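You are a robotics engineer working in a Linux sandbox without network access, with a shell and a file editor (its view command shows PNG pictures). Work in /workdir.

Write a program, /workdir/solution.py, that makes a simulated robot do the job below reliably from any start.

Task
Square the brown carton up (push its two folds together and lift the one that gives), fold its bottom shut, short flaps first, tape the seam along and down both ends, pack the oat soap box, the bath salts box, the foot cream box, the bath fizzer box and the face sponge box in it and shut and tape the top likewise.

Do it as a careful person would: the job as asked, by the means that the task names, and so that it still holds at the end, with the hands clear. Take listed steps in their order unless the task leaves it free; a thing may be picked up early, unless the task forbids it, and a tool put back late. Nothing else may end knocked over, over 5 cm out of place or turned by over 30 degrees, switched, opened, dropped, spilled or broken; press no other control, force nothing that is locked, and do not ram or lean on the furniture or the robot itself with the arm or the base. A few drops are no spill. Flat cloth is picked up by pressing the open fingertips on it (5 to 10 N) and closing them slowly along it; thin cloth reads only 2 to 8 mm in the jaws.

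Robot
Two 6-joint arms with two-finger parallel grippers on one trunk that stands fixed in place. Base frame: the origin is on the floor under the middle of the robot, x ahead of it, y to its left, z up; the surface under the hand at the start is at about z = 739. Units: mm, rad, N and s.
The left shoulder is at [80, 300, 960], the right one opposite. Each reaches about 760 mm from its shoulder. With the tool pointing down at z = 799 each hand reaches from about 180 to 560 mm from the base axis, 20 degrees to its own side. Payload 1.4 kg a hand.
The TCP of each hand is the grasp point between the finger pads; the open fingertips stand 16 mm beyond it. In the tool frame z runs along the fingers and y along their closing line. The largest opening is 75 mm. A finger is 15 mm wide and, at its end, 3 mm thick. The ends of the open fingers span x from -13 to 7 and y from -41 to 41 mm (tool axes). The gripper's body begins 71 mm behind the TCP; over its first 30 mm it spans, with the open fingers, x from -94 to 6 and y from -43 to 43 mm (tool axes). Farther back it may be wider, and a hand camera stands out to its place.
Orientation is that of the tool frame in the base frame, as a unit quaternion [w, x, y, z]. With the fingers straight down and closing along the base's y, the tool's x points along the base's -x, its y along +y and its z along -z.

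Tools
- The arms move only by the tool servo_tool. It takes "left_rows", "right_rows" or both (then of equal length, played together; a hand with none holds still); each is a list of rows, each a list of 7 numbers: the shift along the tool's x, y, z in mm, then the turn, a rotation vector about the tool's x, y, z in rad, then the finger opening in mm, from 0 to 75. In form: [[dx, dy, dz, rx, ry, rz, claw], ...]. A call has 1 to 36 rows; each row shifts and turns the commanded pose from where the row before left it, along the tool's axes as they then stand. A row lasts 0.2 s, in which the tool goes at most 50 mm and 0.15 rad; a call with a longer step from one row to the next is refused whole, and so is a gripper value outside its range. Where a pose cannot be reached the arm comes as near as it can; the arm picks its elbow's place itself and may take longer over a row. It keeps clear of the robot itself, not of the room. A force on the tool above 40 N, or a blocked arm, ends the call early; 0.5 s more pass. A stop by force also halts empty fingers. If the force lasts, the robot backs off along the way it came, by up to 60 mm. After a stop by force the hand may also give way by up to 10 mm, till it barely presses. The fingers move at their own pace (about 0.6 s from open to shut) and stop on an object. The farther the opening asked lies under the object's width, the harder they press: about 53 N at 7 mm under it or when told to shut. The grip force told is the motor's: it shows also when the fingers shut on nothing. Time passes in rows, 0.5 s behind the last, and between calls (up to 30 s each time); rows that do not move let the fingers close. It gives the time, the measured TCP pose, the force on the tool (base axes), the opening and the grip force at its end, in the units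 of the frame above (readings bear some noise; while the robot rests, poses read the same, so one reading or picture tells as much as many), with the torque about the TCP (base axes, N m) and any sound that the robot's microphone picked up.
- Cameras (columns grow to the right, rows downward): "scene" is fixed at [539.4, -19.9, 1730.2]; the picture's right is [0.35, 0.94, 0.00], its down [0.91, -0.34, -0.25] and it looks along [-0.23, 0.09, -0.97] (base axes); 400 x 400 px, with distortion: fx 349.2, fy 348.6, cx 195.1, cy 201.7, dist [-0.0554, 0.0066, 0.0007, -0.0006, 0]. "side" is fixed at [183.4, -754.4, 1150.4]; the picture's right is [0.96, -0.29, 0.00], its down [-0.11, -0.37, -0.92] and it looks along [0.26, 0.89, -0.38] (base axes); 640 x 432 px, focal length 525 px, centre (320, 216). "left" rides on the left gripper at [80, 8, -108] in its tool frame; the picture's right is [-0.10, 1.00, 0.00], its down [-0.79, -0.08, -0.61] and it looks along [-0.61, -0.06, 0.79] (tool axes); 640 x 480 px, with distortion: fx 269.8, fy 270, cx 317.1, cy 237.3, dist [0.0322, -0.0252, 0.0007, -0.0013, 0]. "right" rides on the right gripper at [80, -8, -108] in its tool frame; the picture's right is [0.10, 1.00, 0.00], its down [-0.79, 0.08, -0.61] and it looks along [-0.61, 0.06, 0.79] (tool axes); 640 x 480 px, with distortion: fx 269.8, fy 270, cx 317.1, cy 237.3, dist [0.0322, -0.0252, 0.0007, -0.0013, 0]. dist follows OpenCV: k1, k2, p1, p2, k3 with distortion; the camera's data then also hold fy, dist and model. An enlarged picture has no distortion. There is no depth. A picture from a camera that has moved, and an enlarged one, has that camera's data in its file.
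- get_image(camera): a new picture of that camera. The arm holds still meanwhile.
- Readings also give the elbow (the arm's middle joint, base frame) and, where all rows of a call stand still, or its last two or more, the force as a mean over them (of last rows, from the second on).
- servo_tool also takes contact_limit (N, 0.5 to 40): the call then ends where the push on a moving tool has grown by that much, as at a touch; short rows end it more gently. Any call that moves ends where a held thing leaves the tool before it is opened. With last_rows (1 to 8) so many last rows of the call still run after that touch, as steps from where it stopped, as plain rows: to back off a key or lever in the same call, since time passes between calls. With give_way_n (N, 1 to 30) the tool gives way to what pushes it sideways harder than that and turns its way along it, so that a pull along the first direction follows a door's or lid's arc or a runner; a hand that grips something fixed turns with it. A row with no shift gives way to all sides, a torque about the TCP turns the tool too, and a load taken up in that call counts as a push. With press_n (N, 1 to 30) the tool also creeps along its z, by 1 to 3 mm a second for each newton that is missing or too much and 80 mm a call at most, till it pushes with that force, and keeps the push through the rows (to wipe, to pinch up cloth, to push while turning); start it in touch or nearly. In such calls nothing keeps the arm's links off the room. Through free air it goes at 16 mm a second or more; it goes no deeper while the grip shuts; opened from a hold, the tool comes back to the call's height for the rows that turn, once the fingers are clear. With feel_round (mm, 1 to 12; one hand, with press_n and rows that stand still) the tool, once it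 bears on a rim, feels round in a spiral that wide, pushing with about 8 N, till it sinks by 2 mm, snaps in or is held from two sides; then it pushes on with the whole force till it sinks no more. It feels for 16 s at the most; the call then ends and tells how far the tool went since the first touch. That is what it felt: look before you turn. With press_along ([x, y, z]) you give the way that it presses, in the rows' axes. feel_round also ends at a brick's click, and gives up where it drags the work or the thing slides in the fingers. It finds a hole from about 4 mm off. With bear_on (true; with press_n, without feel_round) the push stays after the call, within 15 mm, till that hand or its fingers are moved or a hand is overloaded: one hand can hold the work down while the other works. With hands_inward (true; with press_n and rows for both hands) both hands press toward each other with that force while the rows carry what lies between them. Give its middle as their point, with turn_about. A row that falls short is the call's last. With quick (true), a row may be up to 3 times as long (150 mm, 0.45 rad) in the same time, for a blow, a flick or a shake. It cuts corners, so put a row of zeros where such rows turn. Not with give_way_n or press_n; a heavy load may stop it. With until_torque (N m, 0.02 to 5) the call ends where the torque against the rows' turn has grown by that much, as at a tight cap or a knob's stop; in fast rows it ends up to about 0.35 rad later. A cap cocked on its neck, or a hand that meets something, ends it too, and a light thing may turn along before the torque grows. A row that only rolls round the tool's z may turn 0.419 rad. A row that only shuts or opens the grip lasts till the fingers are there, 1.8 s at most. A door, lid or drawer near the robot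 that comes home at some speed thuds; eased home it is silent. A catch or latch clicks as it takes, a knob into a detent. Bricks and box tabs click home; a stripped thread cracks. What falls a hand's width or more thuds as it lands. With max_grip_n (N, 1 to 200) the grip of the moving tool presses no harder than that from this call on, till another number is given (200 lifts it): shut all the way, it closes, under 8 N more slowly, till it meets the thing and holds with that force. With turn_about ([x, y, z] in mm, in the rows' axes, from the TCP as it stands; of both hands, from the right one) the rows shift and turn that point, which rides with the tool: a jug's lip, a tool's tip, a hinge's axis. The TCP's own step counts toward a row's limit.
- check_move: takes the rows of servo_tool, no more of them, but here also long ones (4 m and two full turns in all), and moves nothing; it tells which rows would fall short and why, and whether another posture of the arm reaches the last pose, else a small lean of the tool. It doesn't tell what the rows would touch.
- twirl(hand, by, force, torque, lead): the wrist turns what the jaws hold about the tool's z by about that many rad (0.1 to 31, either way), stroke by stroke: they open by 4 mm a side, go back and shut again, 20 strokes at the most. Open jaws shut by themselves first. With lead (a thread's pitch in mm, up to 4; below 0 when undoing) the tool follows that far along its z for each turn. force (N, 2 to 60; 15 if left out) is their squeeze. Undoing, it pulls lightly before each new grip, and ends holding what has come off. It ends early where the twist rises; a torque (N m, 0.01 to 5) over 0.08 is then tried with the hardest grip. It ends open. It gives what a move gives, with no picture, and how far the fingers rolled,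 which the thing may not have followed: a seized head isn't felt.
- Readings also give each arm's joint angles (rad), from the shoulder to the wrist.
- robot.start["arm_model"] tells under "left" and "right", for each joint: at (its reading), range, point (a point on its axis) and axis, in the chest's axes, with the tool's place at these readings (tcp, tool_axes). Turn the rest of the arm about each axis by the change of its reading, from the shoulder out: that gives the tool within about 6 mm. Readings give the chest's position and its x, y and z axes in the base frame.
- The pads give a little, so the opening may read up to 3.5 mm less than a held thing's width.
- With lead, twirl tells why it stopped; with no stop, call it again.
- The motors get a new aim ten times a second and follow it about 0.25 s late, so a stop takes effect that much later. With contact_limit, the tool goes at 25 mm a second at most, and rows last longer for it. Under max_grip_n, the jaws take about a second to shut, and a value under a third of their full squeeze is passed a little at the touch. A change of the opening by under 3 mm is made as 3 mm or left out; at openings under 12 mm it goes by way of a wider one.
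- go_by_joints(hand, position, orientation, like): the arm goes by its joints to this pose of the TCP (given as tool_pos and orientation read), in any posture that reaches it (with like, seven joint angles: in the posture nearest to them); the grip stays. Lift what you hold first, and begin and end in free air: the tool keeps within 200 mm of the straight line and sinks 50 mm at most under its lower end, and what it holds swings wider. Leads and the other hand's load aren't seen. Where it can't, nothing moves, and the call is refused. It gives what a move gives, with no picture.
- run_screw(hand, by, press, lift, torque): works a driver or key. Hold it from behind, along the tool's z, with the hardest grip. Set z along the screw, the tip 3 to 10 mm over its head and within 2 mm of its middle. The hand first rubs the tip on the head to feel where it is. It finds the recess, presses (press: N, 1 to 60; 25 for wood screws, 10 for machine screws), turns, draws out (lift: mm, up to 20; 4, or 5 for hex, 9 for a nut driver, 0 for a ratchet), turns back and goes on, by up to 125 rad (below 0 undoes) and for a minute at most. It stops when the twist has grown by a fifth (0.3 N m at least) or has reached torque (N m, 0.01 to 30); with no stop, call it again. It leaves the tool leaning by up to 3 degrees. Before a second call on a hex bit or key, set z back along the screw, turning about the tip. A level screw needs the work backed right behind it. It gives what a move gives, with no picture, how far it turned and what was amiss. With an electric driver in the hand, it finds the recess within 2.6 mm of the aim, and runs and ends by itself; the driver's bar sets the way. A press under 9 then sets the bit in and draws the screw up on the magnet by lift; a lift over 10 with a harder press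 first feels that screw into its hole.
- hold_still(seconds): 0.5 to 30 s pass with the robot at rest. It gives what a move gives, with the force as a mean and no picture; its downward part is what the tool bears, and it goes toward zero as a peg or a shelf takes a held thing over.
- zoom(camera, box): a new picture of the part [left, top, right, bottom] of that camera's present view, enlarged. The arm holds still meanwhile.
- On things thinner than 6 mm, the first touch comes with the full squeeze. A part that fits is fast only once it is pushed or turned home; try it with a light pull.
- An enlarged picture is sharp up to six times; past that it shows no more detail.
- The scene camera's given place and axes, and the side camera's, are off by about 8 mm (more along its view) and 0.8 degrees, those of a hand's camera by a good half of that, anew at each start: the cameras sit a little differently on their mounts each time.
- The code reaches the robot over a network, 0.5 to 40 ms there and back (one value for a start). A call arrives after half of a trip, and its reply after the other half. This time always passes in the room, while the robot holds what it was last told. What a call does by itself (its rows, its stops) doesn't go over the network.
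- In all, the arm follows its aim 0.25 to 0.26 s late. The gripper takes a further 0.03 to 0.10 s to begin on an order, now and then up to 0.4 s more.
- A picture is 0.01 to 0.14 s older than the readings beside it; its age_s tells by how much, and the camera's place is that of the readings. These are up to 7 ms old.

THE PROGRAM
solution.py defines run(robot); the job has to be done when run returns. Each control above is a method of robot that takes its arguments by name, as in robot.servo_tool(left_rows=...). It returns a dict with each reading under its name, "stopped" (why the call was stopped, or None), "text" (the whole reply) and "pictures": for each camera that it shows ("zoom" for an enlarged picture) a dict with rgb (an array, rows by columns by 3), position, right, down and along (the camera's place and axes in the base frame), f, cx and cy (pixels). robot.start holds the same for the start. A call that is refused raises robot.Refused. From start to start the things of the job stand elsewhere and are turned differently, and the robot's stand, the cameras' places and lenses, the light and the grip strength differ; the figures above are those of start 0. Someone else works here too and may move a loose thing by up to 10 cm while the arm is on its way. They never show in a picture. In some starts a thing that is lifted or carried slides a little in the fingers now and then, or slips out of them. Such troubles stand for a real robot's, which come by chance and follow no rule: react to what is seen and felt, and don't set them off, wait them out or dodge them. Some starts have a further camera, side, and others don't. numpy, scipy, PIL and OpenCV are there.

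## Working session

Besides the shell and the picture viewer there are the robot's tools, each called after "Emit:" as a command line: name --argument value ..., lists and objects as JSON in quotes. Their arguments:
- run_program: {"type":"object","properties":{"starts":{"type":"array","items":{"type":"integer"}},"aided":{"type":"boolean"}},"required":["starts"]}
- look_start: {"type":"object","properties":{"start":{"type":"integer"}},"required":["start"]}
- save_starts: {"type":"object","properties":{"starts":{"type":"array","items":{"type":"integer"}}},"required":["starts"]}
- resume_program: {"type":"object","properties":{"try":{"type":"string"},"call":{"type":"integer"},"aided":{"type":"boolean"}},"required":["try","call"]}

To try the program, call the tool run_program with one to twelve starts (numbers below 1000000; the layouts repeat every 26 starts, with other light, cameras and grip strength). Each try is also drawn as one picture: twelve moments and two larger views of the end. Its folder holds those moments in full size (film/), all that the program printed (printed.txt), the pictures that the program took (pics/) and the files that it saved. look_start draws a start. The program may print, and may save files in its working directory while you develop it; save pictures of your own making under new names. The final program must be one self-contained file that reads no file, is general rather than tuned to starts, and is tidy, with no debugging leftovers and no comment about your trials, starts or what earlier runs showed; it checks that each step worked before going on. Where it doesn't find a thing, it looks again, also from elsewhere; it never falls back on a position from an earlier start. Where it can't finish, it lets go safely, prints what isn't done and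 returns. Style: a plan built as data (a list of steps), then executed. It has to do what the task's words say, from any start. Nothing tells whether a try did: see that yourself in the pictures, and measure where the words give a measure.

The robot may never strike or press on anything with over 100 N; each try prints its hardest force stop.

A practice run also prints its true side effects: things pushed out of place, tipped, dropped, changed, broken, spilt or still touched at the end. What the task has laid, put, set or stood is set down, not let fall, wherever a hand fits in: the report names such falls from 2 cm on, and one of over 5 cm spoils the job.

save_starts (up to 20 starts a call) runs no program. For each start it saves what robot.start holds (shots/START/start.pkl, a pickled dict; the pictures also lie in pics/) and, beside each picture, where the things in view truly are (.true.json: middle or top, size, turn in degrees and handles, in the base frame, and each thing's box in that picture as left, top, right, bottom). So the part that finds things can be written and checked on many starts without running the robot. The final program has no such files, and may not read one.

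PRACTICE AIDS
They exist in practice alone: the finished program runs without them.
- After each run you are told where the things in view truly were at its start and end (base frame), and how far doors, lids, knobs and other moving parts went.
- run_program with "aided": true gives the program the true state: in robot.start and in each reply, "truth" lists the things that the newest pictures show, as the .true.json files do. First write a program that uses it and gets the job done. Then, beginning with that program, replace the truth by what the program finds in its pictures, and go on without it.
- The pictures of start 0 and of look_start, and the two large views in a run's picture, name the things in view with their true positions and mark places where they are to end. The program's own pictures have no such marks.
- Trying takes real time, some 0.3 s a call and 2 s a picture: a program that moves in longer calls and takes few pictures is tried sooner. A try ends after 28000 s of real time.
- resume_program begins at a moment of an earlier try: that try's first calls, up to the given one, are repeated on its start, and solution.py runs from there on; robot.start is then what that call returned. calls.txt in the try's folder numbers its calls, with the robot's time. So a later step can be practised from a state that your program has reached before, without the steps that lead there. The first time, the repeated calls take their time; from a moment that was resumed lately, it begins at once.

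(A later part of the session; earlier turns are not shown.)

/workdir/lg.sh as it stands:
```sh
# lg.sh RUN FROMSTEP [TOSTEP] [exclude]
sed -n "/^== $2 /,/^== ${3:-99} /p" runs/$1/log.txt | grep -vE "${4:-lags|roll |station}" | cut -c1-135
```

Emit:
run_program --starts '[14,15,17,18,19,20,22,23,24,11]' --aided true

```text
start 14: the program ran to its end; ended at 189 s after 93 calls; force stops 0; side effects: parcel back is still touched; picture: runs/085_start14/film.png
truly, at the start (base frame, mm): brown carton middle [392.0, -91.0, 745.0], turned -93.0 degrees; oat soap box middle [350.0, 125.0, 766.0], turned 14.0 degrees; brown carton inside top [347.0, -88.0, 822.0], turned -93.0 degrees; bath salts box middle [326.0, 212.0, 769.0], turned 19.0 degrees; foot cream box middle [432.0, 196.0, 766.0], turned -72.0 degrees; bath fizzer box middle [522.0, 174.0, 770.0], turned -78.0 degrees; face sponge box middle [494.0, 260.0, 765.0], turned -69.0 degrees; brown carton left bottom flap middle [309.0, -51.0, 751.0], turned to 0.0 degrees (shut 90.0, open 0.0); brown carton front bottom flap middle [303.0, -86.0, 745.0], turned to 0.0 degrees (shut 90.0, open 0.0); brown carton left wall middle [394.0, -56.0, 751.0], turned to 2.0 degrees (shut 90.0, open 0.0); brown carton back bottom flap middle [295.0, -236.0, 754.0], turned to 0.0 degrees (shut 90.0, open 0.0); brown carton back wall middle [383.0, -241.0, 754.0], turned to 178.0 degrees (shut 90.0, open 0.0); brown carton left top flap middle [479.0, -61.0, 751.0], turned to 0.0 degrees (shut 90.0, open 0.0); brown carton front top flap middle [481.0, -96.0, 745.0], turned to 0.0 degrees (shut 90.0, open 0.0); gift tray middle [419.0, 192.0, 750.0], turned -74.0 degrees; brown carton right bottom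 flap middle [296.0, -271.0, 748.0], turned to -0.0 degrees (shut 90.0, open 0.0)
truly, at the end (base frame, mm): brown carton middle [436.0, -100.0, 745.0], turned -109.0 degrees; oat soap box middle [350.0, 125.0, 766.0], turned 14.0 degrees; brown carton inside top [393.0, -85.0, 822.0], turned -109.0 degrees; bath salts box middle [326.0, 212.0, 769.0], turned 19.0 degrees; foot cream box middle [432.0, 196.0, 766.0], turned -72.0 degrees; bath fizzer box middle [522.0, 174.0, 770.0], turned -78.0 degrees; face sponge box middle [494.0, 260.0, 765.0], turned -69.0 degrees; brown carton left bottom flap middle [366.0, -39.0, 752.0], turned to 0.0 degrees (shut 90.0, open 0.0); brown carton left wall middle [447.0, -66.0, 752.0], turned to 2.0 degrees (shut 90.0, open 0.0); brown carton front bottom flap middle [351.0, -71.0, 745.0], turned to 0.0 degrees (shut 90.0, open 0.0); brown carton right wall middle [377.0, -275.0, 748.0], turned to 2.0 degrees (shut 90.0, open 0.0); brown carton right bottom flap middle [296.0, -248.0, 748.0], turned to -0.0 degrees (shut 90.0, open 0.0); brown carton back wall middle [388.0, -242.0, 754.0], turned to 178.0 degrees (shut 90.0, open 0.0); brown carton back bottom flap middle [304.0, -213.0, 754.0], turned to 0.0 degrees (shut 90.0, open 0.0); tape tray middle [379.0, -476.0, 750.0], turned -93.0 degrees; brown carton left top flap middle [527.0, -93.0, 752.0], turned to 0.0 degrees (shut 90.0, open 0.0)
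truly, parts that move: brown carton left bottom flap turns from 90 (shut) to 0 (open) degrees: 0 at the start, 0 to 0 on the way, 0 at the end; brown carton front bottom flap turns from 90 (shut) to 0 (open) degrees: 0 at the start, 0 to 0 on the way, 0 at the end; brown carton left wall turns from 90 (shut) to 0 (open) degrees: 2 at the start, 2 to 2 on the way, 2 at the end; brown carton back bottom flap turns from 90 (shut) to 0 (open) degrees: 0 at the start, 0 to 0 on the way, 0 at the end; brown carton back wall turns from 90 (shut) to 0 (open) degrees: 178 at the start, 178 to 178 on the way, 178 at the end; brown carton left top flap turns from 90 (shut) to 0 (open) degrees: 0 at the start, 0 to 0 on the way, 0 at the end; brown carton front top flap turns from 90 (shut) to 0 (open) degrees: 0 at the start, 0 to 0 on the way, 0 at the end; brown carton right bottom flap turns from 90 (shut) to 0 (open) degrees: -0 at the start, -0 to -0 on the way, -0 at the end
[1] stopped in row 34 (left hand): the arm was blocked; the commanded pose
[1] stopped in row 18 (left hand): the arm was blocked; the commanded pose
[1] a fingertip has slipped over its fold
[1] STOPPED
last step 1

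start 15: the program ran to its end; ended at 499 s after 219 calls; force stops 0; side effects: none; picture: runs/085_start15/film.png
truly, at the start (base frame, mm): brown carton middle [437.0, -17.0, 740.0], turned -82.0 degrees; oat soap box middle [320.0, 330.0, 761.0], turned -66.0 degrees; brown carton inside top [393.0, -23.0, 816.0], turned -82.0 degrees; bath salts box middle [402.0, 368.0, 764.0], turned -61.0 degrees; foot cream box middle [404.0, 261.0, 761.0], turned -152.0 degrees; bath fizzer box middle [397.0, 169.0, 765.0], turned -158.0 degrees; face sponge box middle [477.0, 210.0, 760.0], turned -149.0 degrees; gift tray middle [397.0, 274.0, 744.0], turned -154.0 degrees; brown carton left bottom flap middle [349.0, 6.0, 746.0], turned to 0.0 degrees (shut 90.0, open 0.0); brown carton front bottom flap middle [349.0, -29.0, 740.0], turned to 0.0 degrees (shut 90.0, open 0.0); brown carton back bottom flap middle [369.0, -177.0, 749.0], turned to 0.0 degrees (shut 90.0, open 0.0); brown carton left wall middle [433.0, 18.0, 746.0], turned to 2.0 degrees (shut 90.0, open 0.0); brown carton right bottom flap middle [378.0, -212.0, 742.0], turned to -0.0 degrees (shut 90.0, open 0.0); brown carton back wall middle [457.0, -166.0, 749.0], turned to 178.0 degrees (shut 90.0, open 0.0); brown carton right wall middle [462.0, -201.0, 742.0], turned to 2.0 degrees (shut 90.0, open 0.0); brown carton left top flap middle [517.0, 29.0, 746.0], turned to 0.0 degrees (shut 90.0, open 0.0)
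truly, at the end (base frame, mm): brown carton middle [373.0, 21.0, 864.0], turned -92.0 degrees; oat soap box middle [322.0, 352.0, 761.0], turned -69.0 degrees; brown carton inside top [450.0, 19.0, 909.0], turned -92.0 degrees; bath salts box middle [406.0, 385.0, 764.0], turned -64.0 degrees; foot cream box middle [402.0, 278.0, 761.0], turned -155.0 degrees; bath fizzer box middle [392.0, 191.0, 765.0], turned -165.0 degrees; face sponge box middle [473.0, 223.0, 760.0], turned -152.0 degrees; brown carton right bottom flap middle [448.0, -84.0, 948.0], turned to 14.1 degrees (shut 90.0, open 0.0); brown carton front bottom flap middle [373.0, 21.0, 953.0], turned to -1.4 degrees (shut 90.0, open 0.0); brown carton left bottom flap middle [452.0, 93.0, 918.0], turned to 78.4 degrees (shut 90.0, open 0.0); brown carton right wall middle [447.0, -93.0, 864.0], turned to 89.8 degrees (shut 90.0, open 0.0); brown carton left wall middle [454.0, 131.0, 864.0], turned to 89.8 degrees (shut 90.0, open 0.0); brown carton back bottom flap middle [529.0, 16.0, 953.0], turned to -2.8 degrees (shut 90.0, open 0.0); brown carton right top flap middle [447.0, -94.0, 779.0], turned to -1.2 degrees (shut 90.0, open 0.0); brown carton left top flap middle [453.0, 130.0, 779.0], turned to 1.3 degrees (shut 90.0, open 0.0); gift tray middle [397.0, 292.0, 744.0], turned -157.0 degrees
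truly, parts that move: brown carton left bottom flap turns from 90 (shut) to 0 (open) degrees: 0 at the start, 0 to 130 on the way, 78.4 at the end; brown carton front bottom flap turns from 90 (shut) to 0 (open) degrees: 0 at the start, -9 to 0.3 on the way, -1.4 at the end; brown carton back bottom flap turns from 90 (shut) to 0 (open) degrees: 0 at the start, -15.9 to 0.3 on the way, -2.8 at the end; brown carton left wall turns from 90 (shut) to 0 (open) degrees: 2 at the start, 2 to 135 on the way, 89.8 at the end; brown carton right bottom flap turns from 90 (shut) to 0 (open) degrees: -0 at the start, -0 to 15.3 on the way, 14.1 at the end; brown carton back wall turns from 90 (shut) to 0 (open) degrees: 178 at the start, 45 to 178 on the way, 90.2 at the end; brown carton right wall turns from 90 (shut) to 0 (open) degrees: 2 at the start, 2 to 135 on the way, 89.8 at the end; brown carton left top flap turns from 90 (shut) to 0 (open) degrees: 0 at the start, 0 to 2.6 on the way, 1.3 at the end
[1] a fingertip has slipped over its fold
[2] stopped in row 6 (right hand): the held thing left the tool; the comma
[4] a short flap does not stay down
[4] a short flap does not stay down
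[4] the arms have no room for moving the carton
[4] STOPPED
last step 4

start 17: the program ran to its end; ended at 650 s after 254 calls; force stops 4, the hardest at 46 N; side effects: none; picture: runs/085_start17/film.png
truly, at the start (base frame, mm): brown carton middle [501.0, 172.0, 735.0], turned -55.0 degrees; oat soap box middle [420.0, 455.0, 756.0], turned -150.0 degrees; brown carton inside top [464.0, 147.0, 812.0], turned -55.0 degrees; bath salts box middle [466.0, 377.0, 759.0], turned -145.0 degrees; foot cream box middle [360.0, 365.0, 756.0], turned 124.0 degrees; bath fizzer box middle [267.0, 362.0, 760.0], turned 118.0 degrees; face sponge box middle [316.0, 286.0, 755.0], turned 127.0 degrees; gift tray middle [372.0, 372.0, 740.0], turned 122.0 degrees; brown carton left bottom flap middle [411.0, 153.0, 741.0], turned to 0.0 degrees (shut 90.0, open 0.0); brown carton front bottom flap middle [428.0, 122.0, 735.0], turned to 0.0 degrees (shut 90.0, open 0.0); brown carton back bottom flap middle [513.0, -2.0, 744.0], turned to 0.0 degrees (shut 90.0, open 0.0); brown carton right bottom flap middle [536.0, -28.0, 737.0], turned to -0.0 degrees (shut 90.0, open 0.0); brown carton left wall middle [481.0, 201.0, 741.0], turned to 2.0 degrees (shut 90.0, open 0.0); brown carton back wall middle [586.0, 49.0, 744.0], turned to 178.0 degrees (shut 90.0, open 0.0); brown carton right wall middle [606.0, 20.0, 737.0], turned to 2.0 degrees (shut 90.0, open 0.0); brown carton left top flap middle [551.0, 249.0, 741.0], turned to 0.0 degrees (shut 90.0, open 0.0)
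truly, at the end (base frame, mm): brown carton middle [390.0, 171.0, 866.0], turned -95.0 degrees; oat soap box middle [426.0, 463.0, 756.0], turned -150.0 degrees; brown carton inside top [465.0, 162.0, 911.0], turned -95.0 degrees; bath salts box middle [471.0, 390.0, 759.0], turned -150.0 degrees; foot cream box middle [362.0, 390.0, 756.0], turned 124.0 degrees; bath fizzer box middle [272.0, 369.0, 760.0], turned 117.0 degrees; face sponge box middle [315.0, 297.0, 755.0], turned 114.0 degrees; brown carton front bottom flap middle [388.0, 166.0, 955.0], turned to 0.1 degrees (shut 90.0, open 0.0); brown carton right bottom flap middle [452.0, 34.0, 944.0], turned to 0.0 degrees (shut 90.0, open 0.0); brown carton left bottom flap middle [472.0, 256.0, 957.0], turned to 1.2 degrees (shut 90.0, open 0.0); brown carton back bottom flap middle [538.0, 124.0, 955.0], turned to -2.3 degrees (shut 90.0, open 0.0); brown carton right wall middle [454.0, 39.0, 859.0], turned to 79.0 degrees (shut 90.0, open 0.0); brown carton left wall middle [474.0, 261.0, 873.0], turned to 79.0 degrees (shut 90.0, open 0.0); brown carton front top flap middle [391.0, 176.0, 777.0], turned to 0.5 degrees (shut 90.0, open 0.0); brown carton back wall middle [538.0, 130.0, 866.0], turned to 101.0 degrees (shut 90.0, open 0.0); brown carton right top flap middle [455.0, 44.0, 774.0], turned to 0.0 degrees (shut 90.0, open 0.0)
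truly, parts that move: brown carton left bottom flap turns from 90 (shut) to 0 (open) degrees: 0 at the start, 0 to 1.3 on the way, 1.2 at the end; brown carton front bottom flap turns from 90 (shut) to 0 (open) degrees: 0 at the start, 0 to 0.2 on the way, 0.1 at the end; brown carton back bottom flap turns from 90 (shut) to 0 (open) degrees: 0 at the start, -12.9 to 1 on the way, -2.3 at the end; brown carton right bottom flap turns from 90 (shut) to 0 (open) degrees: -0 at the start, -0 to -0 on the way, 0 at the end; brown carton left wall turns from 90 (shut) to 0 (open) degrees: 2 at the start, 2 to 135 on the way, 79 at the end; brown carton back wall turns from 90 (shut) to 0 (open) degrees: 178 at the start, 45 to 178 on the way, 101 at the end; brown carton right wall turns from 90 (shut) to 0 (open) degrees: 2 at the start, 2 to 135 on the way, 79 at the end; brown carton left top flap turns from 90 (shut) to 0 (open) degrees: 0 at the start, 0 to 5.7 on the way, 1.3 at the end
[1] stopped in row 10 (left hand): the force on the tool passed its limit 
[1] stopped in row 4 (left hand): the force on the tool passed its limit a
[2] stopped in row 2 (left hand): the force on the tool passed its limit a
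[2] stopped in row 9 (left hand): the force on the tool passed its limit a
[3] the carton is not to be seen
[3] the carton is not to be seen
[3] the carton is not to be seen
[3] STOPPED
last step 3

start 18: the program ran to its end; ended at 1344 s after 701 calls; force stops 0; side effects: none; picture: runs/085_start18/film.png
truly, at the start (base frame, mm): brown carton middle [442.0, -48.0, 744.0], turned -83.0 degrees; oat soap box middle [494.0, 370.0, 765.0], turned -150.0 degrees; brown carton inside top [398.0, -54.0, 821.0], turned -83.0 degrees; bath salts box middle [540.0, 293.0, 768.0], turned -145.0 degrees; foot cream box middle [434.0, 280.0, 765.0], turned 124.0 degrees; bath fizzer box middle [342.0, 276.0, 769.0], turned 118.0 degrees; face sponge box middle [391.0, 201.0, 764.0], turned 127.0 degrees; brown carton left bottom flap middle [353.0, -24.0, 751.0], turned to 0.0 degrees (shut 90.0, open 0.0); brown carton front bottom flap middle [354.0, -60.0, 744.0], turned to 0.0 degrees (shut 90.0, open 0.0); brown carton left wall middle [437.0, -13.0, 751.0], turned to 2.0 degrees (shut 90.0, open 0.0); brown carton back bottom flap middle [373.0, -208.0, 753.0], turned to 0.0 degrees (shut 90.0, open 0.0); gift tray middle [446.0, 287.0, 749.0], turned 122.0 degrees; brown carton left top flap middle [522.0, -3.0, 751.0], turned to 0.0 degrees (shut 90.0, open 0.0); brown carton back wall middle [461.0, -197.0, 753.0], turned to 178.0 degrees (shut 90.0, open 0.0); brown carton front top flap middle [530.0, -37.0, 744.0], turned to 0.0 degrees (shut 90.0, open 0.0); brown carton right bottom flap middle [381.0, -243.0, 747.0], turned to -0.0 degrees (shut 90.0, open 0.0)
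truly, at the end (base frame, mm): brown carton middle [547.0, 94.0, 898.0], turned 8.0 degrees; oat soap box middle [494.0, 370.0, 765.0], turned -150.0 degrees; brown carton inside top [540.0, 138.0, 821.0], turned 8.0 degrees; bath salts box middle [540.0, 293.0, 768.0], turned -145.0 degrees; foot cream box middle [434.0, 280.0, 765.0], turned 124.0 degrees; bath fizzer box middle [342.0, 276.0, 769.0], turned 118.0 degrees; face sponge box middle [391.0, 201.0, 764.0], turned 127.0 degrees; brown carton left top flap middle [451.0, -6.0, 821.0], turned to 1.2 degrees (shut 90.0, open 0.0); brown carton left wall middle [439.0, 78.0, 821.0], turned to 88.1 degrees (shut 90.0, open 0.0); brown carton front top flap middle [560.0, 6.0, 897.0], turned to 0.3 degrees (shut 90.0, open 0.0); brown carton left bottom flap middle [470.0, 130.0, 822.0], turned to 89.9 degrees (shut 90.0, open 0.0); brown carton front bottom flap middle [540.0, 144.0, 859.0], turned to 90.2 degrees (shut 90.0, open 0.0); red tape gun middle [468.0, -412.0, 780.0], turned -97.0 degrees; brown carton back top flap middle [564.0, 7.0, 749.0], turned to 7.9 degrees (shut 90.0, open 0.0); brown carton back bottom flap middle [544.0, 144.0, 782.0], turned to 90.2 degrees (shut 90.0, open 0.0); tape tray middle [501.0, -429.0, 749.0], turned -83.0 degrees
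truly, parts that move: brown carton left bottom flap turns from 90 (shut) to 0 (open) degrees: 0 at the start, 0 to 144.8 on the way, 89.9 at the end; brown carton front bottom flap turns from 90 (shut) to 0 (open) degrees: 0 at the start, -4.5 to 90.3 on the way, 90.2 at the end; brown carton left wall turns from 90 (shut) to 0 (open) degrees: 2 at the start, 2 to 135 on the way, 88.1 at the end; brown carton back bottom flap turns from 90 (shut) to 0 (open) degrees: 0 at the start, -16.9 to 90.3 on the way, 90.2 at the end; brown carton left top flap turns from 90 (shut) to 0 (open) degrees: 0 at the start, 0 to 1.5 on the way, 1.2 at the end; brown carton back wall turns from 90 (shut) to 0 (open) degrees: 178 at the start, 45 to 178 on the way, 91.9 at the end; brown carton front top flap turns from 90 (shut) to 0 (open) degrees: 0 at the start, -0.6 to 1.7 on the way, 0.3 at the end; brown carton right bottom flap turns from 90 (shut) to 0 (open) degrees: -0 at the start, -0 to 146.5 on the way, 89.9 at the end
[1] a fingertip has slipped over its fold
[2] stopped in row 3 (right hand): the held thing left the tool; the comma
[4] a short flap does not stay down
[6] the tape does not hold the flaps
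[7] the carton is not to be seen
[7] the carton is not to be seen
[7] the carton is not to be seen
[7] STOPPED
last step 7

start 19: the program ran to its end; ended at 266 s after 148 calls; force stops 3, the hardest at 71 N; side effects: none; picture: runs/085_start19/film.png
truly, at the start (base frame, mm): brown carton middle [419.0, 148.0, 742.0], turned -47.0 degrees; oat soap box middle [163.0, 467.0, 763.0], turned -53.0 degrees; brown carton inside top [387.0, 118.0, 818.0], turned -47.0 degrees; bath salts box middle [235.0, 521.0, 766.0], turned -48.0 degrees; foot cream box middle [260.0, 417.0, 763.0], turned -139.0 degrees; bath fizzer box middle [274.0, 326.0, 767.0], turned -145.0 degrees; face sponge box middle [343.0, 384.0, 762.0], turned -136.0 degrees; brown carton left bottom flap middle [333.0, 116.0, 748.0], turned to 0.0 degrees (shut 90.0, open 0.0); brown carton front bottom flap middle [354.0, 88.0, 742.0], turned to 0.0 degrees (shut 90.0, open 0.0); gift tray middle [251.0, 428.0, 746.0], turned -141.0 degrees; brown carton back bottom flap middle [457.0, -22.0, 751.0], turned to 0.0 degrees (shut 90.0, open 0.0); brown carton left wall middle [395.0, 174.0, 748.0], turned to 2.0 degrees (shut 90.0, open 0.0); brown carton right bottom flap middle [483.0, -45.0, 744.0], turned to -0.0 degrees (shut 90.0, open 0.0); brown carton back wall middle [522.0, 39.0, 751.0], turned to 178.0 degrees (shut 90.0, open 0.0); brown carton left top flap middle [458.0, 232.0, 748.0], turned to 0.0 degrees (shut 90.0, open 0.0); brown carton front top flap middle [484.0, 209.0, 742.0], turned to 0.0 degrees (shut 90.0, open 0.0)
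truly, at the end (base frame, mm): brown carton middle [445.0, 148.0, 742.0], turned -59.0 degrees; brown carton inside top [407.0, 125.0, 818.0], turned -59.0 degrees; bath salts box middle [235.0, 521.0, 766.0], turned -48.0 degrees; foot cream box middle [260.0, 417.0, 763.0], turned -139.0 degrees; bath fizzer box middle [274.0, 326.0, 767.0], turned -145.0 degrees; face sponge box middle [343.0, 384.0, 762.0], turned -136.0 degrees; brown carton right wall middle [541.0, -10.0, 744.0], turned to 2.0 degrees (shut 90.0, open 0.0); brown carton left wall middle [427.0, 178.0, 748.0], turned to 2.0 degrees (shut 90.0, open 0.0); brown carton left bottom flap middle [354.0, 134.0, 748.0], turned to 0.0 degrees (shut 90.0, open 0.0); brown carton right bottom flap middle [469.0, -54.0, 744.0], turned to 0.0 degrees (shut 90.0, open 0.0); tape tray middle [698.0, -160.0, 746.0], turned -57.0 degrees; brown carton back wall middle [523.0, 20.0, 751.0], turned to 178.0 degrees (shut 90.0, open 0.0); brown carton back bottom flap middle [447.0, -26.0, 751.0], turned to 0.0 degrees (shut 90.0, open 0.0); brown carton front bottom flap middle [369.0, 102.0, 742.0], turned to 0.0 degrees (shut 90.0, open 0.0); red tape gun middle [699.0, -161.0, 776.0], turned 35.0 degrees; brown carton left top flap middle [499.0, 222.0, 748.0], turned to 0.0 degrees (shut 90.0, open 0.0)
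truly, parts that move: brown carton left bottom flap turns from 90 (shut) to 0 (open) degrees: 0 at the start, 0 to 0 on the way, 0 at the end; brown carton front bottom flap turns from 90 (shut) to 0 (open) degrees: 0 at the start, 0 to 0 on the way, 0 at the end; brown carton back bottom flap turns from 90 (shut) to 0 (open) degrees: 0 at the start, 0 to 0 on the way, 0 at the end; brown carton left wall turns from 90 (shut) to 0 (open) degrees: 2 at the start, 2 to 2 on the way, 2 at the end; brown carton right bottom flap turns from 90 (shut) to 0 (open) degrees: -0 at the start, -0 to -0 on the way, 0 at the end; brown carton back wall turns from 90 (shut) to 0 (open) degrees: 178 at the start, 178 to 178 on the way, 178 at the end; brown carton left top flap turns from 90 (shut) to 0 (open) degrees: 0 at the start, 0 to 0 on the way, 0 at the end; brown carton front top flap turns from 90 (shut) to 0 (open) degrees: 0 at the start, 0 to 0 on the way, 0 at the end
[1] stopped in row 4 (left hand): the force on the tool passed its limit a
[1] stopped in row 2 (left hand): the force on the tool passed its limit a
[1] stopped in row 3 (left hand): the force on the tool passed its limit a
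[1] STOPPED
last step 1

start 20: the program ran to its end; ended at 205 s after 100 calls; force stops 0; side effects: parcel back is still touched; picture: runs/085_start20/film.png
truly, at the start (base frame, mm): oat soap box middle [422.0, 99.0, 769.0], turned 14.0 degrees; brown carton inside top [381.0, -104.0, 824.0], turned -111.0 degrees; bath salts box middle [399.0, 186.0, 772.0], turned 19.0 degrees; foot cream box middle [505.0, 170.0, 769.0], turned -72.0 degrees; bath fizzer box middle [594.0, 148.0, 773.0], turned -78.0 degrees; face sponge box middle [567.0, 234.0, 768.0], turned -69.0 degrees; brown carton front bottom flap middle [340.0, -88.0, 748.0], turned to 0.0 degrees (shut 90.0, open 0.0); brown carton left bottom flap middle [356.0, -57.0, 754.0], turned to 0.0 degrees (shut 90.0, open 0.0); brown carton back bottom flap middle [286.0, -228.0, 757.0], turned to 0.0 degrees (shut 90.0, open 0.0); brown carton left wall middle [435.0, -88.0, 754.0], turned to 2.0 degrees (shut 90.0, open 0.0); brown carton back wall middle [369.0, -260.0, 757.0], turned to 178.0 degrees (shut 90.0, open 0.0); brown carton right bottom flap middle [277.0, -262.0, 750.0], turned to -0.0 degrees (shut 90.0, open 0.0); brown carton right wall middle [356.0, -293.0, 750.0], turned to 2.0 degrees (shut 90.0, open 0.0); gift tray middle [491.0, 166.0, 752.0], turned -74.0 degrees; brown carton left top flap middle [515.0, -118.0, 754.0], turned to 0.0 degrees (shut 90.0, open 0.0); brown carton front top flap middle [506.0, -153.0, 748.0], turned to 0.0 degrees (shut 90.0, open 0.0)
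truly, at the end (base frame, mm): brown carton middle [412.0, -137.0, 752.0], turned -111.0 degrees; oat soap box middle [422.0, 99.0, 769.0], turned 14.0 degrees; brown carton inside top [369.0, -123.0, 828.0], turned -111.0 degrees; bath salts box middle [399.0, 186.0, 772.0], turned 19.0 degrees; foot cream box middle [505.0, 170.0, 769.0], turned -72.0 degrees; bath fizzer box middle [594.0, 148.0, 773.0], turned -78.0 degrees; face sponge box middle [567.0, 234.0, 768.0], turned -69.0 degrees; brown carton back wall middle [357.0, -276.0, 755.0], turned to 178.0 degrees (shut 90.0, open 0.0); brown carton right wall middle [344.0, -309.0, 748.0], turned to 2.0 degrees (shut 90.0, open 0.0); brown carton right bottom flap middle [265.0, -278.0, 748.0], turned to 0.0 degrees (shut 90.0, open 0.0); brown carton back bottom flap middle [274.0, -244.0, 755.0], turned to 0.0 degrees (shut 90.0, open 0.0); brown carton left wall middle [425.0, -104.0, 759.0], turned to 2.0 degrees (shut 90.0, open 0.0); brown carton right top flap middle [424.0, -340.0, 748.0], turned to 0.0 degrees (shut 90.0, open 0.0); brown carton back top flap middle [440.0, -309.0, 755.0], turned to 0.0 degrees (shut 90.0, open 0.0); brown carton left bottom flap middle [345.0, -73.0, 759.0], turned to 0.0 degrees (shut 90.0, open 0.0); brown carton left top flap middle [504.0, -135.0, 759.0], turned to 0.0 degrees (shut 90.0, open 0.0)
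truly, parts that move: brown carton front bottom flap turns from 90 (shut) to 0 (open) degrees: 0 at the start, 0 to 0 on the way, 0 at the end; brown carton left bottom flap turns from 90 (shut) to 0 (open) degrees: 0 at the start, 0 to 0 on the way, 0 at the end; brown carton back bottom flap turns from 90 (shut) to 0 (open) degrees: 0 at the start, 0 to 0 on the way, 0 at the end; brown carton left wall turns from 90 (shut) to 0 (open) degrees: 2 at the start, 2 to 2.1 on the way, 2 at the end; brown carton back wall turns from 90 (shut) to 0 (open) degrees: 178 at the start, 178 to 178 on the way, 178 at the end; brown carton right bottom flap turns from 90 (shut) to 0 (open) degrees: -0 at the start, -0 to -0 on the way, 0 at the end; brown carton right wall turns from 90 (shut) to 0 (open) degrees: 2 at the start, 2 to 2.1 on the way, 2 at the end; brown carton left top flap turns from 90 (shut) to 0 (open) degrees: 0 at the start, 0 to 0 on the way, 0 at the end
[1] the carton's folds do not give
[1] the fingertips have slipped
[1] the fingertips have slipped
[1] STOPPED
last step 1

start 22: the program ran to its end; ended at 1977 s after 1012 calls; force stops 0; side effects: none; picture: runs/085_start22/film.png
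truly, at the start (base frame, mm): oat soap box middle [433.0, 283.0, 761.0], turned -72.0 degrees; brown carton inside top [516.0, -96.0, 816.0], turned -101.0 degrees; bath salts box middle [518.0, 313.0, 764.0], turned -67.0 degrees; foot cream box middle [509.0, 206.0, 761.0], turned -158.0 degrees; bath fizzer box middle [494.0, 115.0, 765.0], turned -164.0 degrees; face sponge box middle [578.0, 148.0, 760.0], turned -155.0 degrees; brown carton front bottom flap middle [472.0, -88.0, 740.0], turned to 0.0 degrees (shut 90.0, open 0.0); brown carton left bottom flap middle [483.0, -54.0, 746.0], turned to 0.0 degrees (shut 90.0, open 0.0); brown carton back bottom flap middle [443.0, -235.0, 749.0], turned to 0.0 degrees (shut 90.0, open 0.0); gift tray middle [505.0, 219.0, 744.0], turned -160.0 degrees; brown carton right bottom flap middle [440.0, -270.0, 742.0], turned to -0.0 degrees (shut 90.0, open 0.0); brown carton left wall middle [566.0, -70.0, 746.0], turned to 2.0 degrees (shut 90.0, open 0.0); brown carton back wall middle [531.0, -252.0, 749.0], turned to 178.0 degrees (shut 90.0, open 0.0); brown carton right wall middle [524.0, -287.0, 742.0], turned to 2.0 degrees (shut 90.0, open 0.0); brown carton left top flap middle [650.0, -87.0, 746.0], turned to 0.0 degrees (shut 90.0, open 0.0); brown carton front top flap middle [647.0, -122.0, 740.0], turned to 0.0 degrees (shut 90.0, open 0.0)
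truly, at the end (base frame, mm): brown carton middle [534.0, -143.0, 790.0], turned -47.0 degrees; oat soap box middle [444.0, -224.0, 761.0], turned 132.0 degrees; brown carton inside top [478.0, -196.0, 746.0], turned -47.0 degrees; bath salts box middle [515.0, -162.0, 764.0], turned 134.0 degrees; foot cream box middle [478.0, -192.0, 761.0], turned 131.0 degrees; bath fizzer box middle [466.0, -209.0, 797.0], turned 41.0 degrees; face sponge box middle [508.0, -171.0, 798.0], turned -48.0 degrees; brown carton left top flap middle [429.0, -143.0, 840.0], turned to 86.0 degrees (shut 90.0, open 0.0); brown carton left wall middle [402.0, -116.0, 790.0], turned to 89.0 degrees (shut 90.0, open 0.0); brown carton back top flap middle [444.0, -232.0, 868.0], turned to 44.3 degrees (shut 90.0, open 0.0); brown carton front top flap middle [532.0, -145.0, 879.0], turned to 4.1 degrees (shut 90.0, open 0.0); brown carton back wall middle [424.0, -250.0, 790.0], turned to 91.0 degrees (shut 90.0, open 0.0); brown carton left bottom flap middle [429.0, -143.0, 743.0], turned to 89.7 degrees (shut 90.0, open 0.0); gift tray middle [504.0, 219.0, 744.0], turned -160.0 degrees; brown carton back bottom flap middle [452.0, -224.0, 740.0], turned to 90.0 degrees (shut 90.0, open 0.0); brown carton right top flap middle [530.0, -251.0, 839.0], turned to 87.7 degrees (shut 90.0, open 0.0)
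truly, parts that move: brown carton front bottom flap turns from 90 (shut) to 0 (open) degrees: 0 at the start, -0.8 to 90.3 on the way, 90 at the end; brown carton left bottom flap turns from 90 (shut) to 0 (open) degrees: 0 at the start, 0 to 143.5 on the way, 89.7 at the end; brown carton back bottom flap turns from 90 (shut) to 0 (open) degrees: 0 at the start, -13.4 to 90.3 on the way, 90 at the end; brown carton right bottom flap turns from 90 (shut) to 0 (open) degrees: -0 at the start, -0 to 143.4 on the way, 89.7 at the end; brown carton left wall turns from 90 (shut) to 0 (open) degrees: 2 at the start, 2 to 135 on the way, 89 at the end; brown carton back wall turns from 90 (shut) to 0 (open) degrees: 178 at the start, 45 to 178 on the way, 91 at the end; brown carton right wall turns from 90 (shut) to 0 (open) degrees: 2 at the start, 2 to 135 on the way, 89 at the end; brown carton left top flap turns from 90 (shut) to 0 (open) degrees: 0 at the start, 0 to 143.3 on the way, 86 at the end
[4] a short flap does not stay down
[6] the tape does not hold the flaps
[6] the tape does not hold the flaps
[10] the left hand has met something on its way
[16] a long flap has not been folded
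[16] a long flap has not been folded
[16] a long flap has not been folded
[16] STOPPED
last step 16

start 23: the program ran to its end; ended at 225 s after 115 calls; force stops 3, the hardest at 59 N; side effects: none; picture: runs/085_start23/film.png
truly, at the start (base frame, mm): brown carton middle [461.0, 232.0, 732.0], turned -47.0 degrees; oat soap box middle [254.0, 366.0, 753.0], turned 23.0 degrees; brown carton inside top [429.0, 202.0, 809.0], turned -47.0 degrees; bath salts box middle [217.0, 448.0, 756.0], turned 28.0 degrees; foot cream box middle [324.0, 449.0, 753.0], turned -63.0 degrees; bath fizzer box middle [416.0, 441.0, 757.0], turned -69.0 degrees; face sponge box middle [376.0, 522.0, 752.0], turned -60.0 degrees; gift tray middle [311.0, 443.0, 737.0], turned -65.0 degrees; brown carton front bottom flap middle [397.0, 172.0, 732.0], turned to 0.0 degrees (shut 90.0, open 0.0); brown carton left bottom flap middle [375.0, 200.0, 738.0], turned to 0.0 degrees (shut 90.0, open 0.0); brown carton left wall middle [437.0, 258.0, 738.0], turned to 2.0 degrees (shut 90.0, open 0.0); brown carton back bottom flap middle [499.0, 62.0, 741.0], turned to 0.0 degrees (shut 90.0, open 0.0); brown carton left top flap middle [499.0, 316.0, 738.0], turned to 0.0 degrees (shut 90.0, open 0.0); brown carton right bottom flap middle [526.0, 40.0, 735.0], turned to -0.0 degrees (shut 90.0, open 0.0); brown carton front top flap middle [526.0, 293.0, 732.0], turned to 0.0 degrees (shut 90.0, open 0.0); brown carton back wall middle [564.0, 123.0, 741.0], turned to 178.0 degrees (shut 90.0, open 0.0)
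truly, at the end (base frame, mm): brown carton middle [441.0, 246.0, 732.0], turned -64.0 degrees; oat soap box middle [254.0, 366.0, 753.0], turned 23.0 degrees; brown carton inside top [401.0, 226.0, 809.0], turned -64.0 degrees; bath salts box middle [217.0, 448.0, 756.0], turned 28.0 degrees; foot cream box middle [329.0, 478.0, 753.0], turned -63.0 degrees; bath fizzer box middle [416.0, 441.0, 757.0], turned -69.0 degrees; face sponge box middle [376.0, 522.0, 752.0], turned -60.0 degrees; brown carton right wall middle [519.0, 89.0, 771.0], turned to 30.8 degrees (shut 90.0, open 0.0); brown carton left wall middle [421.0, 288.0, 774.0], turned to 30.8 degrees (shut 90.0, open 0.0); brown carton left bottom flap middle [344.0, 250.0, 774.0], turned to 0.1 degrees (shut 90.0, open 0.0); brown carton right bottom flap middle [442.0, 51.0, 771.0], turned to -0.1 degrees (shut 90.0, open 0.0); gift tray middle [311.0, 443.0, 737.0], turned -65.0 degrees; brown carton back wall middle [498.0, 130.0, 813.0], turned to 149.2 degrees (shut 90.0, open 0.0); brown carton back bottom flap middle [418.0, 91.0, 812.0], turned to 0.4 degrees (shut 90.0, open 0.0); brown carton right top flap middle [595.0, 126.0, 771.0], turned to -0.0 degrees (shut 90.0, open 0.0); brown carton front bottom flap middle [361.0, 207.0, 732.0], turned to 0.4 degrees (shut 90.0, open 0.0)
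truly, parts that move: brown carton front bottom flap turns from 90 (shut) to 0 (open) degrees: 0 at the start, 0 to 0.4 on the way, 0.4 at the end; brown carton left bottom flap turns from 90 (shut) to 0 (open) degrees: 0 at the start, 0 to 0.1 on the way, 0.1 at the end; brown carton left wall turns from 90 (shut) to 0 (open) degrees: 2 at the start, 2 to 96.5 on the way, 30.8 at the end; brown carton back bottom flap turns from 90 (shut) to 0 (open) degrees: 0 at the start, 0 to 0.5 on the way, 0.4 at the end; brown carton left top flap turns from 90 (shut) to 0 (open) degrees: 0 at the start, 0 to 0 on the way, 0 at the end; brown carton right bottom flap turns from 90 (shut) to 0 (open) degrees: -0 at the start, -0.1 to 0.1 on the way, -0.1 at the end; brown carton front top flap turns from 90 (shut) to 0 (open) degrees: 0 at the start, 0 to 0.1 on the way, 0.1 at the end; brown carton back wall turns from 90 (shut) to 0 (open) degrees: 178 at the start, 83.5 to 178 on the way, 149.2 at the end
[2] stopped in row 9 (left hand): the force on the tool passed its limit a
[2] stopped in row 3 (left hand): the force on the tool passed its limit a
[2] stopped in row 3 (left hand): the force on the tool passed its limit a
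[2] STOPPED
last step 2

start 24: the program ran to its end; ended at 700 s after 319 calls; force stops 1, the hardest at 40 N; side effects: none; picture: runs/085_start24/film.png
truly, at the start (base frame, mm): brown carton middle [451.0, -9.0, 740.0], turned -79.0 degrees; oat soap box middle [495.0, 423.0, 761.0], turned -80.0 degrees; brown carton inside top [407.0, -17.0, 817.0], turned -79.0 degrees; bath salts box middle [584.0, 439.0, 764.0], turned -75.0 degrees; foot cream box middle [559.0, 335.0, 761.0], turned -166.0 degrees; bath fizzer box middle [530.0, 247.0, 765.0], turned -172.0 degrees; face sponge box middle [618.0, 267.0, 760.0], turned -163.0 degrees; brown carton left bottom flap middle [361.0, 10.0, 747.0], turned to 0.0 degrees (shut 90.0, open 0.0); brown carton front bottom flap middle [363.0, -26.0, 740.0], turned to 0.0 degrees (shut 90.0, open 0.0); brown carton back bottom flap middle [391.0, -173.0, 749.0], turned to 0.0 degrees (shut 90.0, open 0.0); brown carton left wall middle [444.0, 26.0, 747.0], turned to 2.0 degrees (shut 90.0, open 0.0); brown carton right bottom flap middle [402.0, -207.0, 743.0], turned to -0.0 degrees (shut 90.0, open 0.0); brown carton back wall middle [478.0, -156.0, 749.0], turned to 178.0 degrees (shut 90.0, open 0.0); brown carton right wall middle [485.0, -191.0, 743.0], turned to 2.0 degrees (shut 90.0, open 0.0); gift tray middle [556.0, 349.0, 745.0], turned -168.0 degrees; brown carton left top flap middle [527.0, 41.0, 747.0], turned to 0.0 degrees (shut 90.0, open 0.0)
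truly, at the end (base frame, mm): brown carton middle [480.0, -149.0, 865.0], turned -27.0 degrees; oat soap box middle [495.0, 423.0, 761.0], turned -80.0 degrees; brown carton inside top [516.0, -81.0, 909.0], turned -27.0 degrees; bath salts box middle [584.0, 439.0, 764.0], turned -75.0 degrees; foot cream box middle [559.0, 335.0, 761.0], turned -166.0 degrees; bath fizzer box middle [530.0, 247.0, 765.0], turned -172.0 degrees; face sponge box middle [618.0, 267.0, 760.0], turned -163.0 degrees; brown carton front bottom flap middle [488.0, -134.0, 950.0], turned to 26.2 degrees (shut 90.0, open 0.0); brown carton left bottom flap middle [451.0, -48.0, 914.0], turned to 86.0 degrees (shut 90.0, open 0.0); brown carton left wall middle [418.0, -30.0, 865.0], turned to 88.8 degrees (shut 90.0, open 0.0); brown carton back bottom flap middle [542.0, -37.0, 942.0], turned to 44.4 degrees (shut 90.0, open 0.0); brown carton left top flap middle [417.0, -30.0, 780.0], turned to -1.2 degrees (shut 90.0, open 0.0); brown carton back wall middle [554.0, -14.0, 864.0], turned to 91.2 degrees (shut 90.0, open 0.0); brown carton right bottom flap middle [583.0, -115.0, 912.0], turned to 89.8 degrees (shut 90.0, open 0.0); brown carton front top flap middle [479.0, -151.0, 776.0], turned to -2.1 degrees (shut 90.0, open 0.0); brown carton back top flap middle [551.0, -19.0, 776.0], turned to 7.9 degrees (shut 90.0, open 0.0)
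truly, parts that move: brown carton left bottom flap turns from 90 (shut) to 0 (open) degrees: 0 at the start, 0 to 143.6 on the way, 86 at the end; brown carton front bottom flap turns from 90 (shut) to 0 (open) degrees: 0 at the start, -1.5 to 41.8 on the way, 26.2 at the end; brown carton back bottom flap turns from 90 (shut) to 0 (open) degrees: 0 at the start, -16.6 to 57.3 on the way, 44.4 at the end; brown carton left wall turns from 90 (shut) to 0 (open) degrees: 2 at the start, 2 to 135 on the way, 88.8 at the end; brown carton right bottom flap turns from 90 (shut) to 0 (open) degrees: -0 at the start, -0.3 to 148.8 on the way, 89.8 at the end; brown carton back wall turns from 90 (shut) to 0 (open) degrees: 178 at the start, 45 to 178 on the way, 91.2 at the end; brown carton right wall turns from 90 (shut) to 0 (open) degrees: 2 at the start, 2 to 135 on the way, 88.8 at the end; brown carton left top flap turns from 90 (shut) to 0 (open) degrees: 0 at the start, -2.3 to 0 on the way, -1.2 at the end
[2] stopped in row 7 (right hand): the held thing left the tool; the comma
[2] stopped in row 6 (right hand): the force on the tool passed its limit 
[4] a short flap does not stay down
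[5] a long flap has not been folded
[5] a long flap has not been folded
[5] a long flap has not been folded
[5] STOPPED
last step 5

start 11: the program ran to its end; ended at 230 s after 126 calls; force stops 0; side effects: parcel back is still touched; picture: runs/085_start11/film.png
truly, at the start (base frame, mm): brown carton middle [415.0, -155.0, 746.0], turned -114.0 degrees; oat soap box middle [727.0, 118.0, 767.0], turned 104.0 degrees; brown carton inside top [374.0, -138.0, 822.0], turned -114.0 degrees; bath salts box middle [640.0, 95.0, 770.0], turned 109.0 degrees; foot cream box middle [657.0, 201.0, 767.0], turned 18.0 degrees; bath fizzer box middle [679.0, 290.0, 771.0], turned 12.0 degrees; face sponge box middle [593.0, 264.0, 766.0], turned 21.0 degrees; brown carton left bottom flap middle [351.0, -89.0, 752.0], turned to 0.0 degrees (shut 90.0, open 0.0); brown carton front bottom flap middle [334.0, -120.0, 746.0], turned to 0.0 degrees (shut 90.0, open 0.0); brown carton left wall middle [429.0, -123.0, 752.0], turned to 2.0 degrees (shut 90.0, open 0.0); brown carton back bottom flap middle [273.0, -257.0, 755.0], turned to 0.0 degrees (shut 90.0, open 0.0); brown carton back wall middle [355.0, -293.0, 755.0], turned to 178.0 degrees (shut 90.0, open 0.0); brown carton right bottom flap middle [263.0, -291.0, 748.0], turned to -0.0 degrees (shut 90.0, open 0.0); brown carton left top flap middle [507.0, -158.0, 752.0], turned to 0.0 degrees (shut 90.0, open 0.0); brown carton front top flap middle [496.0, -191.0, 746.0], turned to 0.0 degrees (shut 90.0, open 0.0); brown carton right wall middle [340.0, -325.0, 748.0], turned to 2.0 degrees (shut 90.0, open 0.0)
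truly, at the end (base frame, mm): brown carton middle [440.0, -164.0, 749.0], turned -118.0 degrees; oat soap box middle [727.0, 118.0, 767.0], turned 104.0 degrees; brown carton inside top [399.0, -146.0, 826.0], turned -118.0 degrees; bath salts box middle [640.0, 95.0, 770.0], turned 109.0 degrees; foot cream box middle [657.0, 201.0, 767.0], turned 18.0 degrees; bath fizzer box middle [679.0, 290.0, 771.0], turned 12.0 degrees; face sponge box middle [593.0, 264.0, 766.0], turned 21.0 degrees; brown carton back wall middle [370.0, -297.0, 753.0], turned to 178.0 degrees (shut 90.0, open 0.0); brown carton right wall middle [353.0, -328.0, 746.0], turned to 2.0 degrees (shut 90.0, open 0.0); brown carton right bottom flap middle [278.0, -288.0, 746.0], turned to 0.0 degrees (shut 90.0, open 0.0); brown carton back bottom flap middle [291.0, -256.0, 753.0], turned to 0.0 degrees (shut 90.0, open 0.0); brown carton right top flap middle [429.0, -368.0, 746.0], turned to 0.0 degrees (shut 90.0, open 0.0); brown carton back top flap middle [448.0, -339.0, 753.0], turned to 0.0 degrees (shut 90.0, open 0.0); brown carton left wall middle [456.0, -134.0, 757.0], turned to 2.0 degrees (shut 90.0, open 0.0); brown carton left bottom flap middle [381.0, -94.0, 757.0], turned to 0.0 degrees (shut 90.0, open 0.0); brown carton left top flap middle [531.0, -173.0, 757.0], turned to 0.0 degrees (shut 90.0, open 0.0)
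truly, parts that move: brown carton left bottom flap turns from 90 (shut) to 0 (open) degrees: 0 at the start, 0 to 0 on the way, 0 at the end; brown carton front bottom flap turns from 90 (shut) to 0 (open) degrees: 0 at the start, 0 to 0 on the way, 0 at the end; brown carton left wall turns from 90 (shut) to 0 (open) degrees: 2 at the start, 2 to 2 on the way, 2 at the end; brown carton back bottom flap turns from 90 (shut) to 0 (open) degrees: 0 at the start, 0 to 0 on the way, 0 at the end; brown carton back wall turns from 90 (shut) to 0 (open) degrees: 178 at the start, 178 to 178 on the way, 178 at the end; brown carton right bottom flap turns from 90 (shut) to 0 (open) degrees: -0 at the start, -0 to -0 on the way, 0 at the end; brown carton left top flap turns from 90 (shut) to 0 (open) degrees: 0 at the start, 0 to 0 on the way, 0 at the end; brown carton front top flap turns from 90 (shut) to 0 (open) degrees: 0 at the start, 0 to 0 on the way, 0 at the end
[1] the carton's folds do not give
[1] the fingertips have slipped
[1] the fingertips have slipped
[1] STOPPED
last step 1
```

```bash
cd /workdir; for n in 14 19 20 11; do echo "### $n"; sh lg.sh 085_start$n 1 2 "xxx" | grep -v "^   saw\|^== " | cut -c1-150 | head -17; done
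```

```text
### 14
  station 0.03 (419 -164 74.6 54) 
  slide 0.31 (419,-163/74 ([25. -3.  0.] [1. 0. 0.] ((0 25 0) (0 10 0)))) 
  >> the left forearm leant on something, up to 19 N
  >> stopped in row 34 (left hand): the arm was blocked; the commanded pose is now the measured one
push the carton's folds together and lift the one that gives: stopped in row 34 (left hand): the arm was blocked; the commanded pose is
  tips [ 530.7 -211.5  -21.5] [-122.2 -266.2   82.4] [575, 308, 185, 175, 127, 110]
#46 L e[0 0 0] F[ 0 -1  0] w0 R e[0 0 0] F[ 0  0 -1] w75 c[ 388 -166  749] az86 w0 th2.0 
  >> the left forearm leant on something, up to 27 N
  >> stopped in row 18 (left hand): the arm was blocked; the commanded pose is now the measured one
push the carton's folds together and lift the one that gives: stopped in row 18 (left hand): the arm was blocked; the commanded pose is
  tips [ 510.7 -351.    36.1] [-121.9 -266.2   82.4] [573, 560, 117]
#52 L e[0 0 0] F[0 0 1] w0 R e[0 0 0] F[1 0 0] w75 c[ 388 -166  749] az86 w0 th2.0 
  >> the left forearm leant on something, up to 7 N
  station 0.03 (419 -166 75 54) 
  slide 0.31 (418,-165/74 ([25. -3.  0.] [1. 0. 0.] ((0 25 0) (0 10 0)))) 
  >> right hand out of reach, approached as far as the arm can: row 28 (row 28: the arm would meet the robot's body; short by 3.0 mm an
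  lags  (-5,-11/3,0 12,-12/7,2 14,-10/10,4 3,-6/10,6 1,-5/9,6) 
### 19
  station 0.16 (470 93.3 113 40) 
  slide 0.31 (469,93/113 ([25. -3.  0.] [1. 0. 0.] ((0 10 0) (0 40 0)))) 
  lags  (2,0/3,2 12,5/-6,-4 10,3/-5,-2 6,1/-2,0) 
  station 0.17 (475 91.4 117 8) 
  slide 0.31 (475,91/116 ([25. -3.  0.] [1. 0. 0.] ((0 10 0) (0 40 0)))) 
  lags  (3,-2/2,3 11,0/-2,0 10,0/-3,0) 
  station 0.17 (474 91.4 116 8) 
  slide 0.31 (474,91/116 ([25. -3.  0.] [1. 0. 0.] ((0 10 0) (0 40 0)))) 
  lags  (2,-1/3,3 10,1/-2,0 10,1/-2,0) 
  station 0.17 (474 92.1 116 8) 
  slide 0.31 (474,92/115 ([25. -3.  0.] [1. 0. 0.] ((0 10 0) (0 40 0)))) 
  lags  (2,-2/4,2 10,0/0,0 10,0/0,0) 
  station 0.17 (474 92.3 116 8) 
  slide 0.31 (473,92/115 ([25. -3.  0.] [1. 0. 0.] ((0 10 0) (0 40 0)))) 
  lags  (1,-1/5,3 9,1/0,0 9,1/0,1) 
  squaring 0.16 (30 0.4 -20) 
  >> stopped in row 4 (left hand): the force on the tool passed its limit at 71 N (the readings are from after the stop); the commanded
### 20
  station 0.07 (397 -189 69.8 0) 
  squaring 0.17 (30 0.55 20) 
  >> right hand out of reach, approached as far as the arm can: row 3 (row 3: the arm would meet the robot's body; short by 5.0 mm and 
  >> right hand out of reach, approached as far as the arm can: row 1 (row 1: the arm would meet the robot's body; short by 15.0 mm and
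  shut  ([ 8. -7. -1.] [ 9.  1. -2.] 375 13.1) 
#47 shut L e[-7 -6  3] F[-2  9  5] w0 R e[0 0 0] F[-4 -3 10] w13 c[ 391 -202  752] az69 w0 th2.0 
  shut  ([ 8. -7. -1.] [ 9.  1. -2.] 377 16.6) 
#52 shut L e[-13 -10   1] F[1 3 0] w0 R e[-3 -8  1] F[-9 -4 16] w17 c[ 386 -209  753] az69 w0 th2.0 
  shut  ([ 8. -7. -1.] [ 9.  1. -2.] 374 9.9) 
#57 shut L e[-20 -17   3] F[-1  4  2] w0 R e[ -3 -15  -1] F[-8 -5 14] w10 c[ 381 -217  752] az70 w0 th2.0 
push the carton's folds together and lift the one that gives: the carton's folds do not give
  tips [162.    1.4 -56.5] [-211.4    3.3  -59.3] [575, 310, 304]
#60 L e[-11 -11   3] F[1 5 3] w0 R e[-5 -4 -1] F[-7 -3 13] w10 c[ 384 -207  752] az68 w0 th2.0 
  station 0.04 (431 -205 64.5 53) 
  slide 0.31 (430,-205/64 ([25. -3.  0.] [1. 0. 0.] ((0 40 0) (0 10 0)))) 
push the carton's folds together and lift the one that gives: the fingertips have slipped
  tips [203.7   4.5 -63.2] [-92.   -1.9 -47. ] [575, 308, 185, 175, 130]
### 11
  station 0.16 (414 -223 67.6 30) 
  slide 0.31 (414,-223/67 ([25. -3.  0.] [1. 0. 0.] ((0 40 0) (0 10 0)))) 
  lags  (3,-6/5,-1 9,-3/19,0 7,1/25,0 1,1/18,2) 
  station 0.16 (421 -211 66.6 33) 
  slide 0.31 (420,-210/66 ([25. -3.  0.] [1. 0. 0.] ((0 40 0) (0 10 0)))) 
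  lags  (5,-5/4,0 6,5/14,7 5,12/19,11 0,6/12,6) 
  station 0.23 (417 -218 62.6 0) 
  squaring 0.23 (30 0.55 20) 
  >> right hand out of reach, approached as far as the arm can: row 1 (row 1: the arm would meet the robot's body; short by 11.0 mm and
  shut  ([ 7. -8. -1.] [ 9.  1. -3.] 374 13.3) 
#73 shut L e[-8 -5  2] F[3 8 4] w0 R e[-1  0  1] F[-2 -3  4] w13 c[ 412 -230  750] az62 w0 th2.0 
  shut  ([ 7. -8. -1.] [ 9.  1. -3.] 376 16.4) 
#78 shut L e[-8 -5  2] F[6 4 2] w0 R e[-9  3  1] F[-8 -3 14] w16 c[ 408 -228  750] az61 w0 th2.0 
  shut  ([ 7. -8. -1.] [ 9.  1. -3.] 373 9.8) 
#83 shut L e[-13  -8   1] F[1 7 3] w0 R e[-9  0 -1] F[-9 -4 12] w10 c[ 404 -233  750] az62 w0 th2.0 
push the carton's folds together and lift the one that gives: the carton's folds do not give
  tips [163.9   2.6 -56.4] [-208.7    2.4  -55.8] [575, 310, 304]
```

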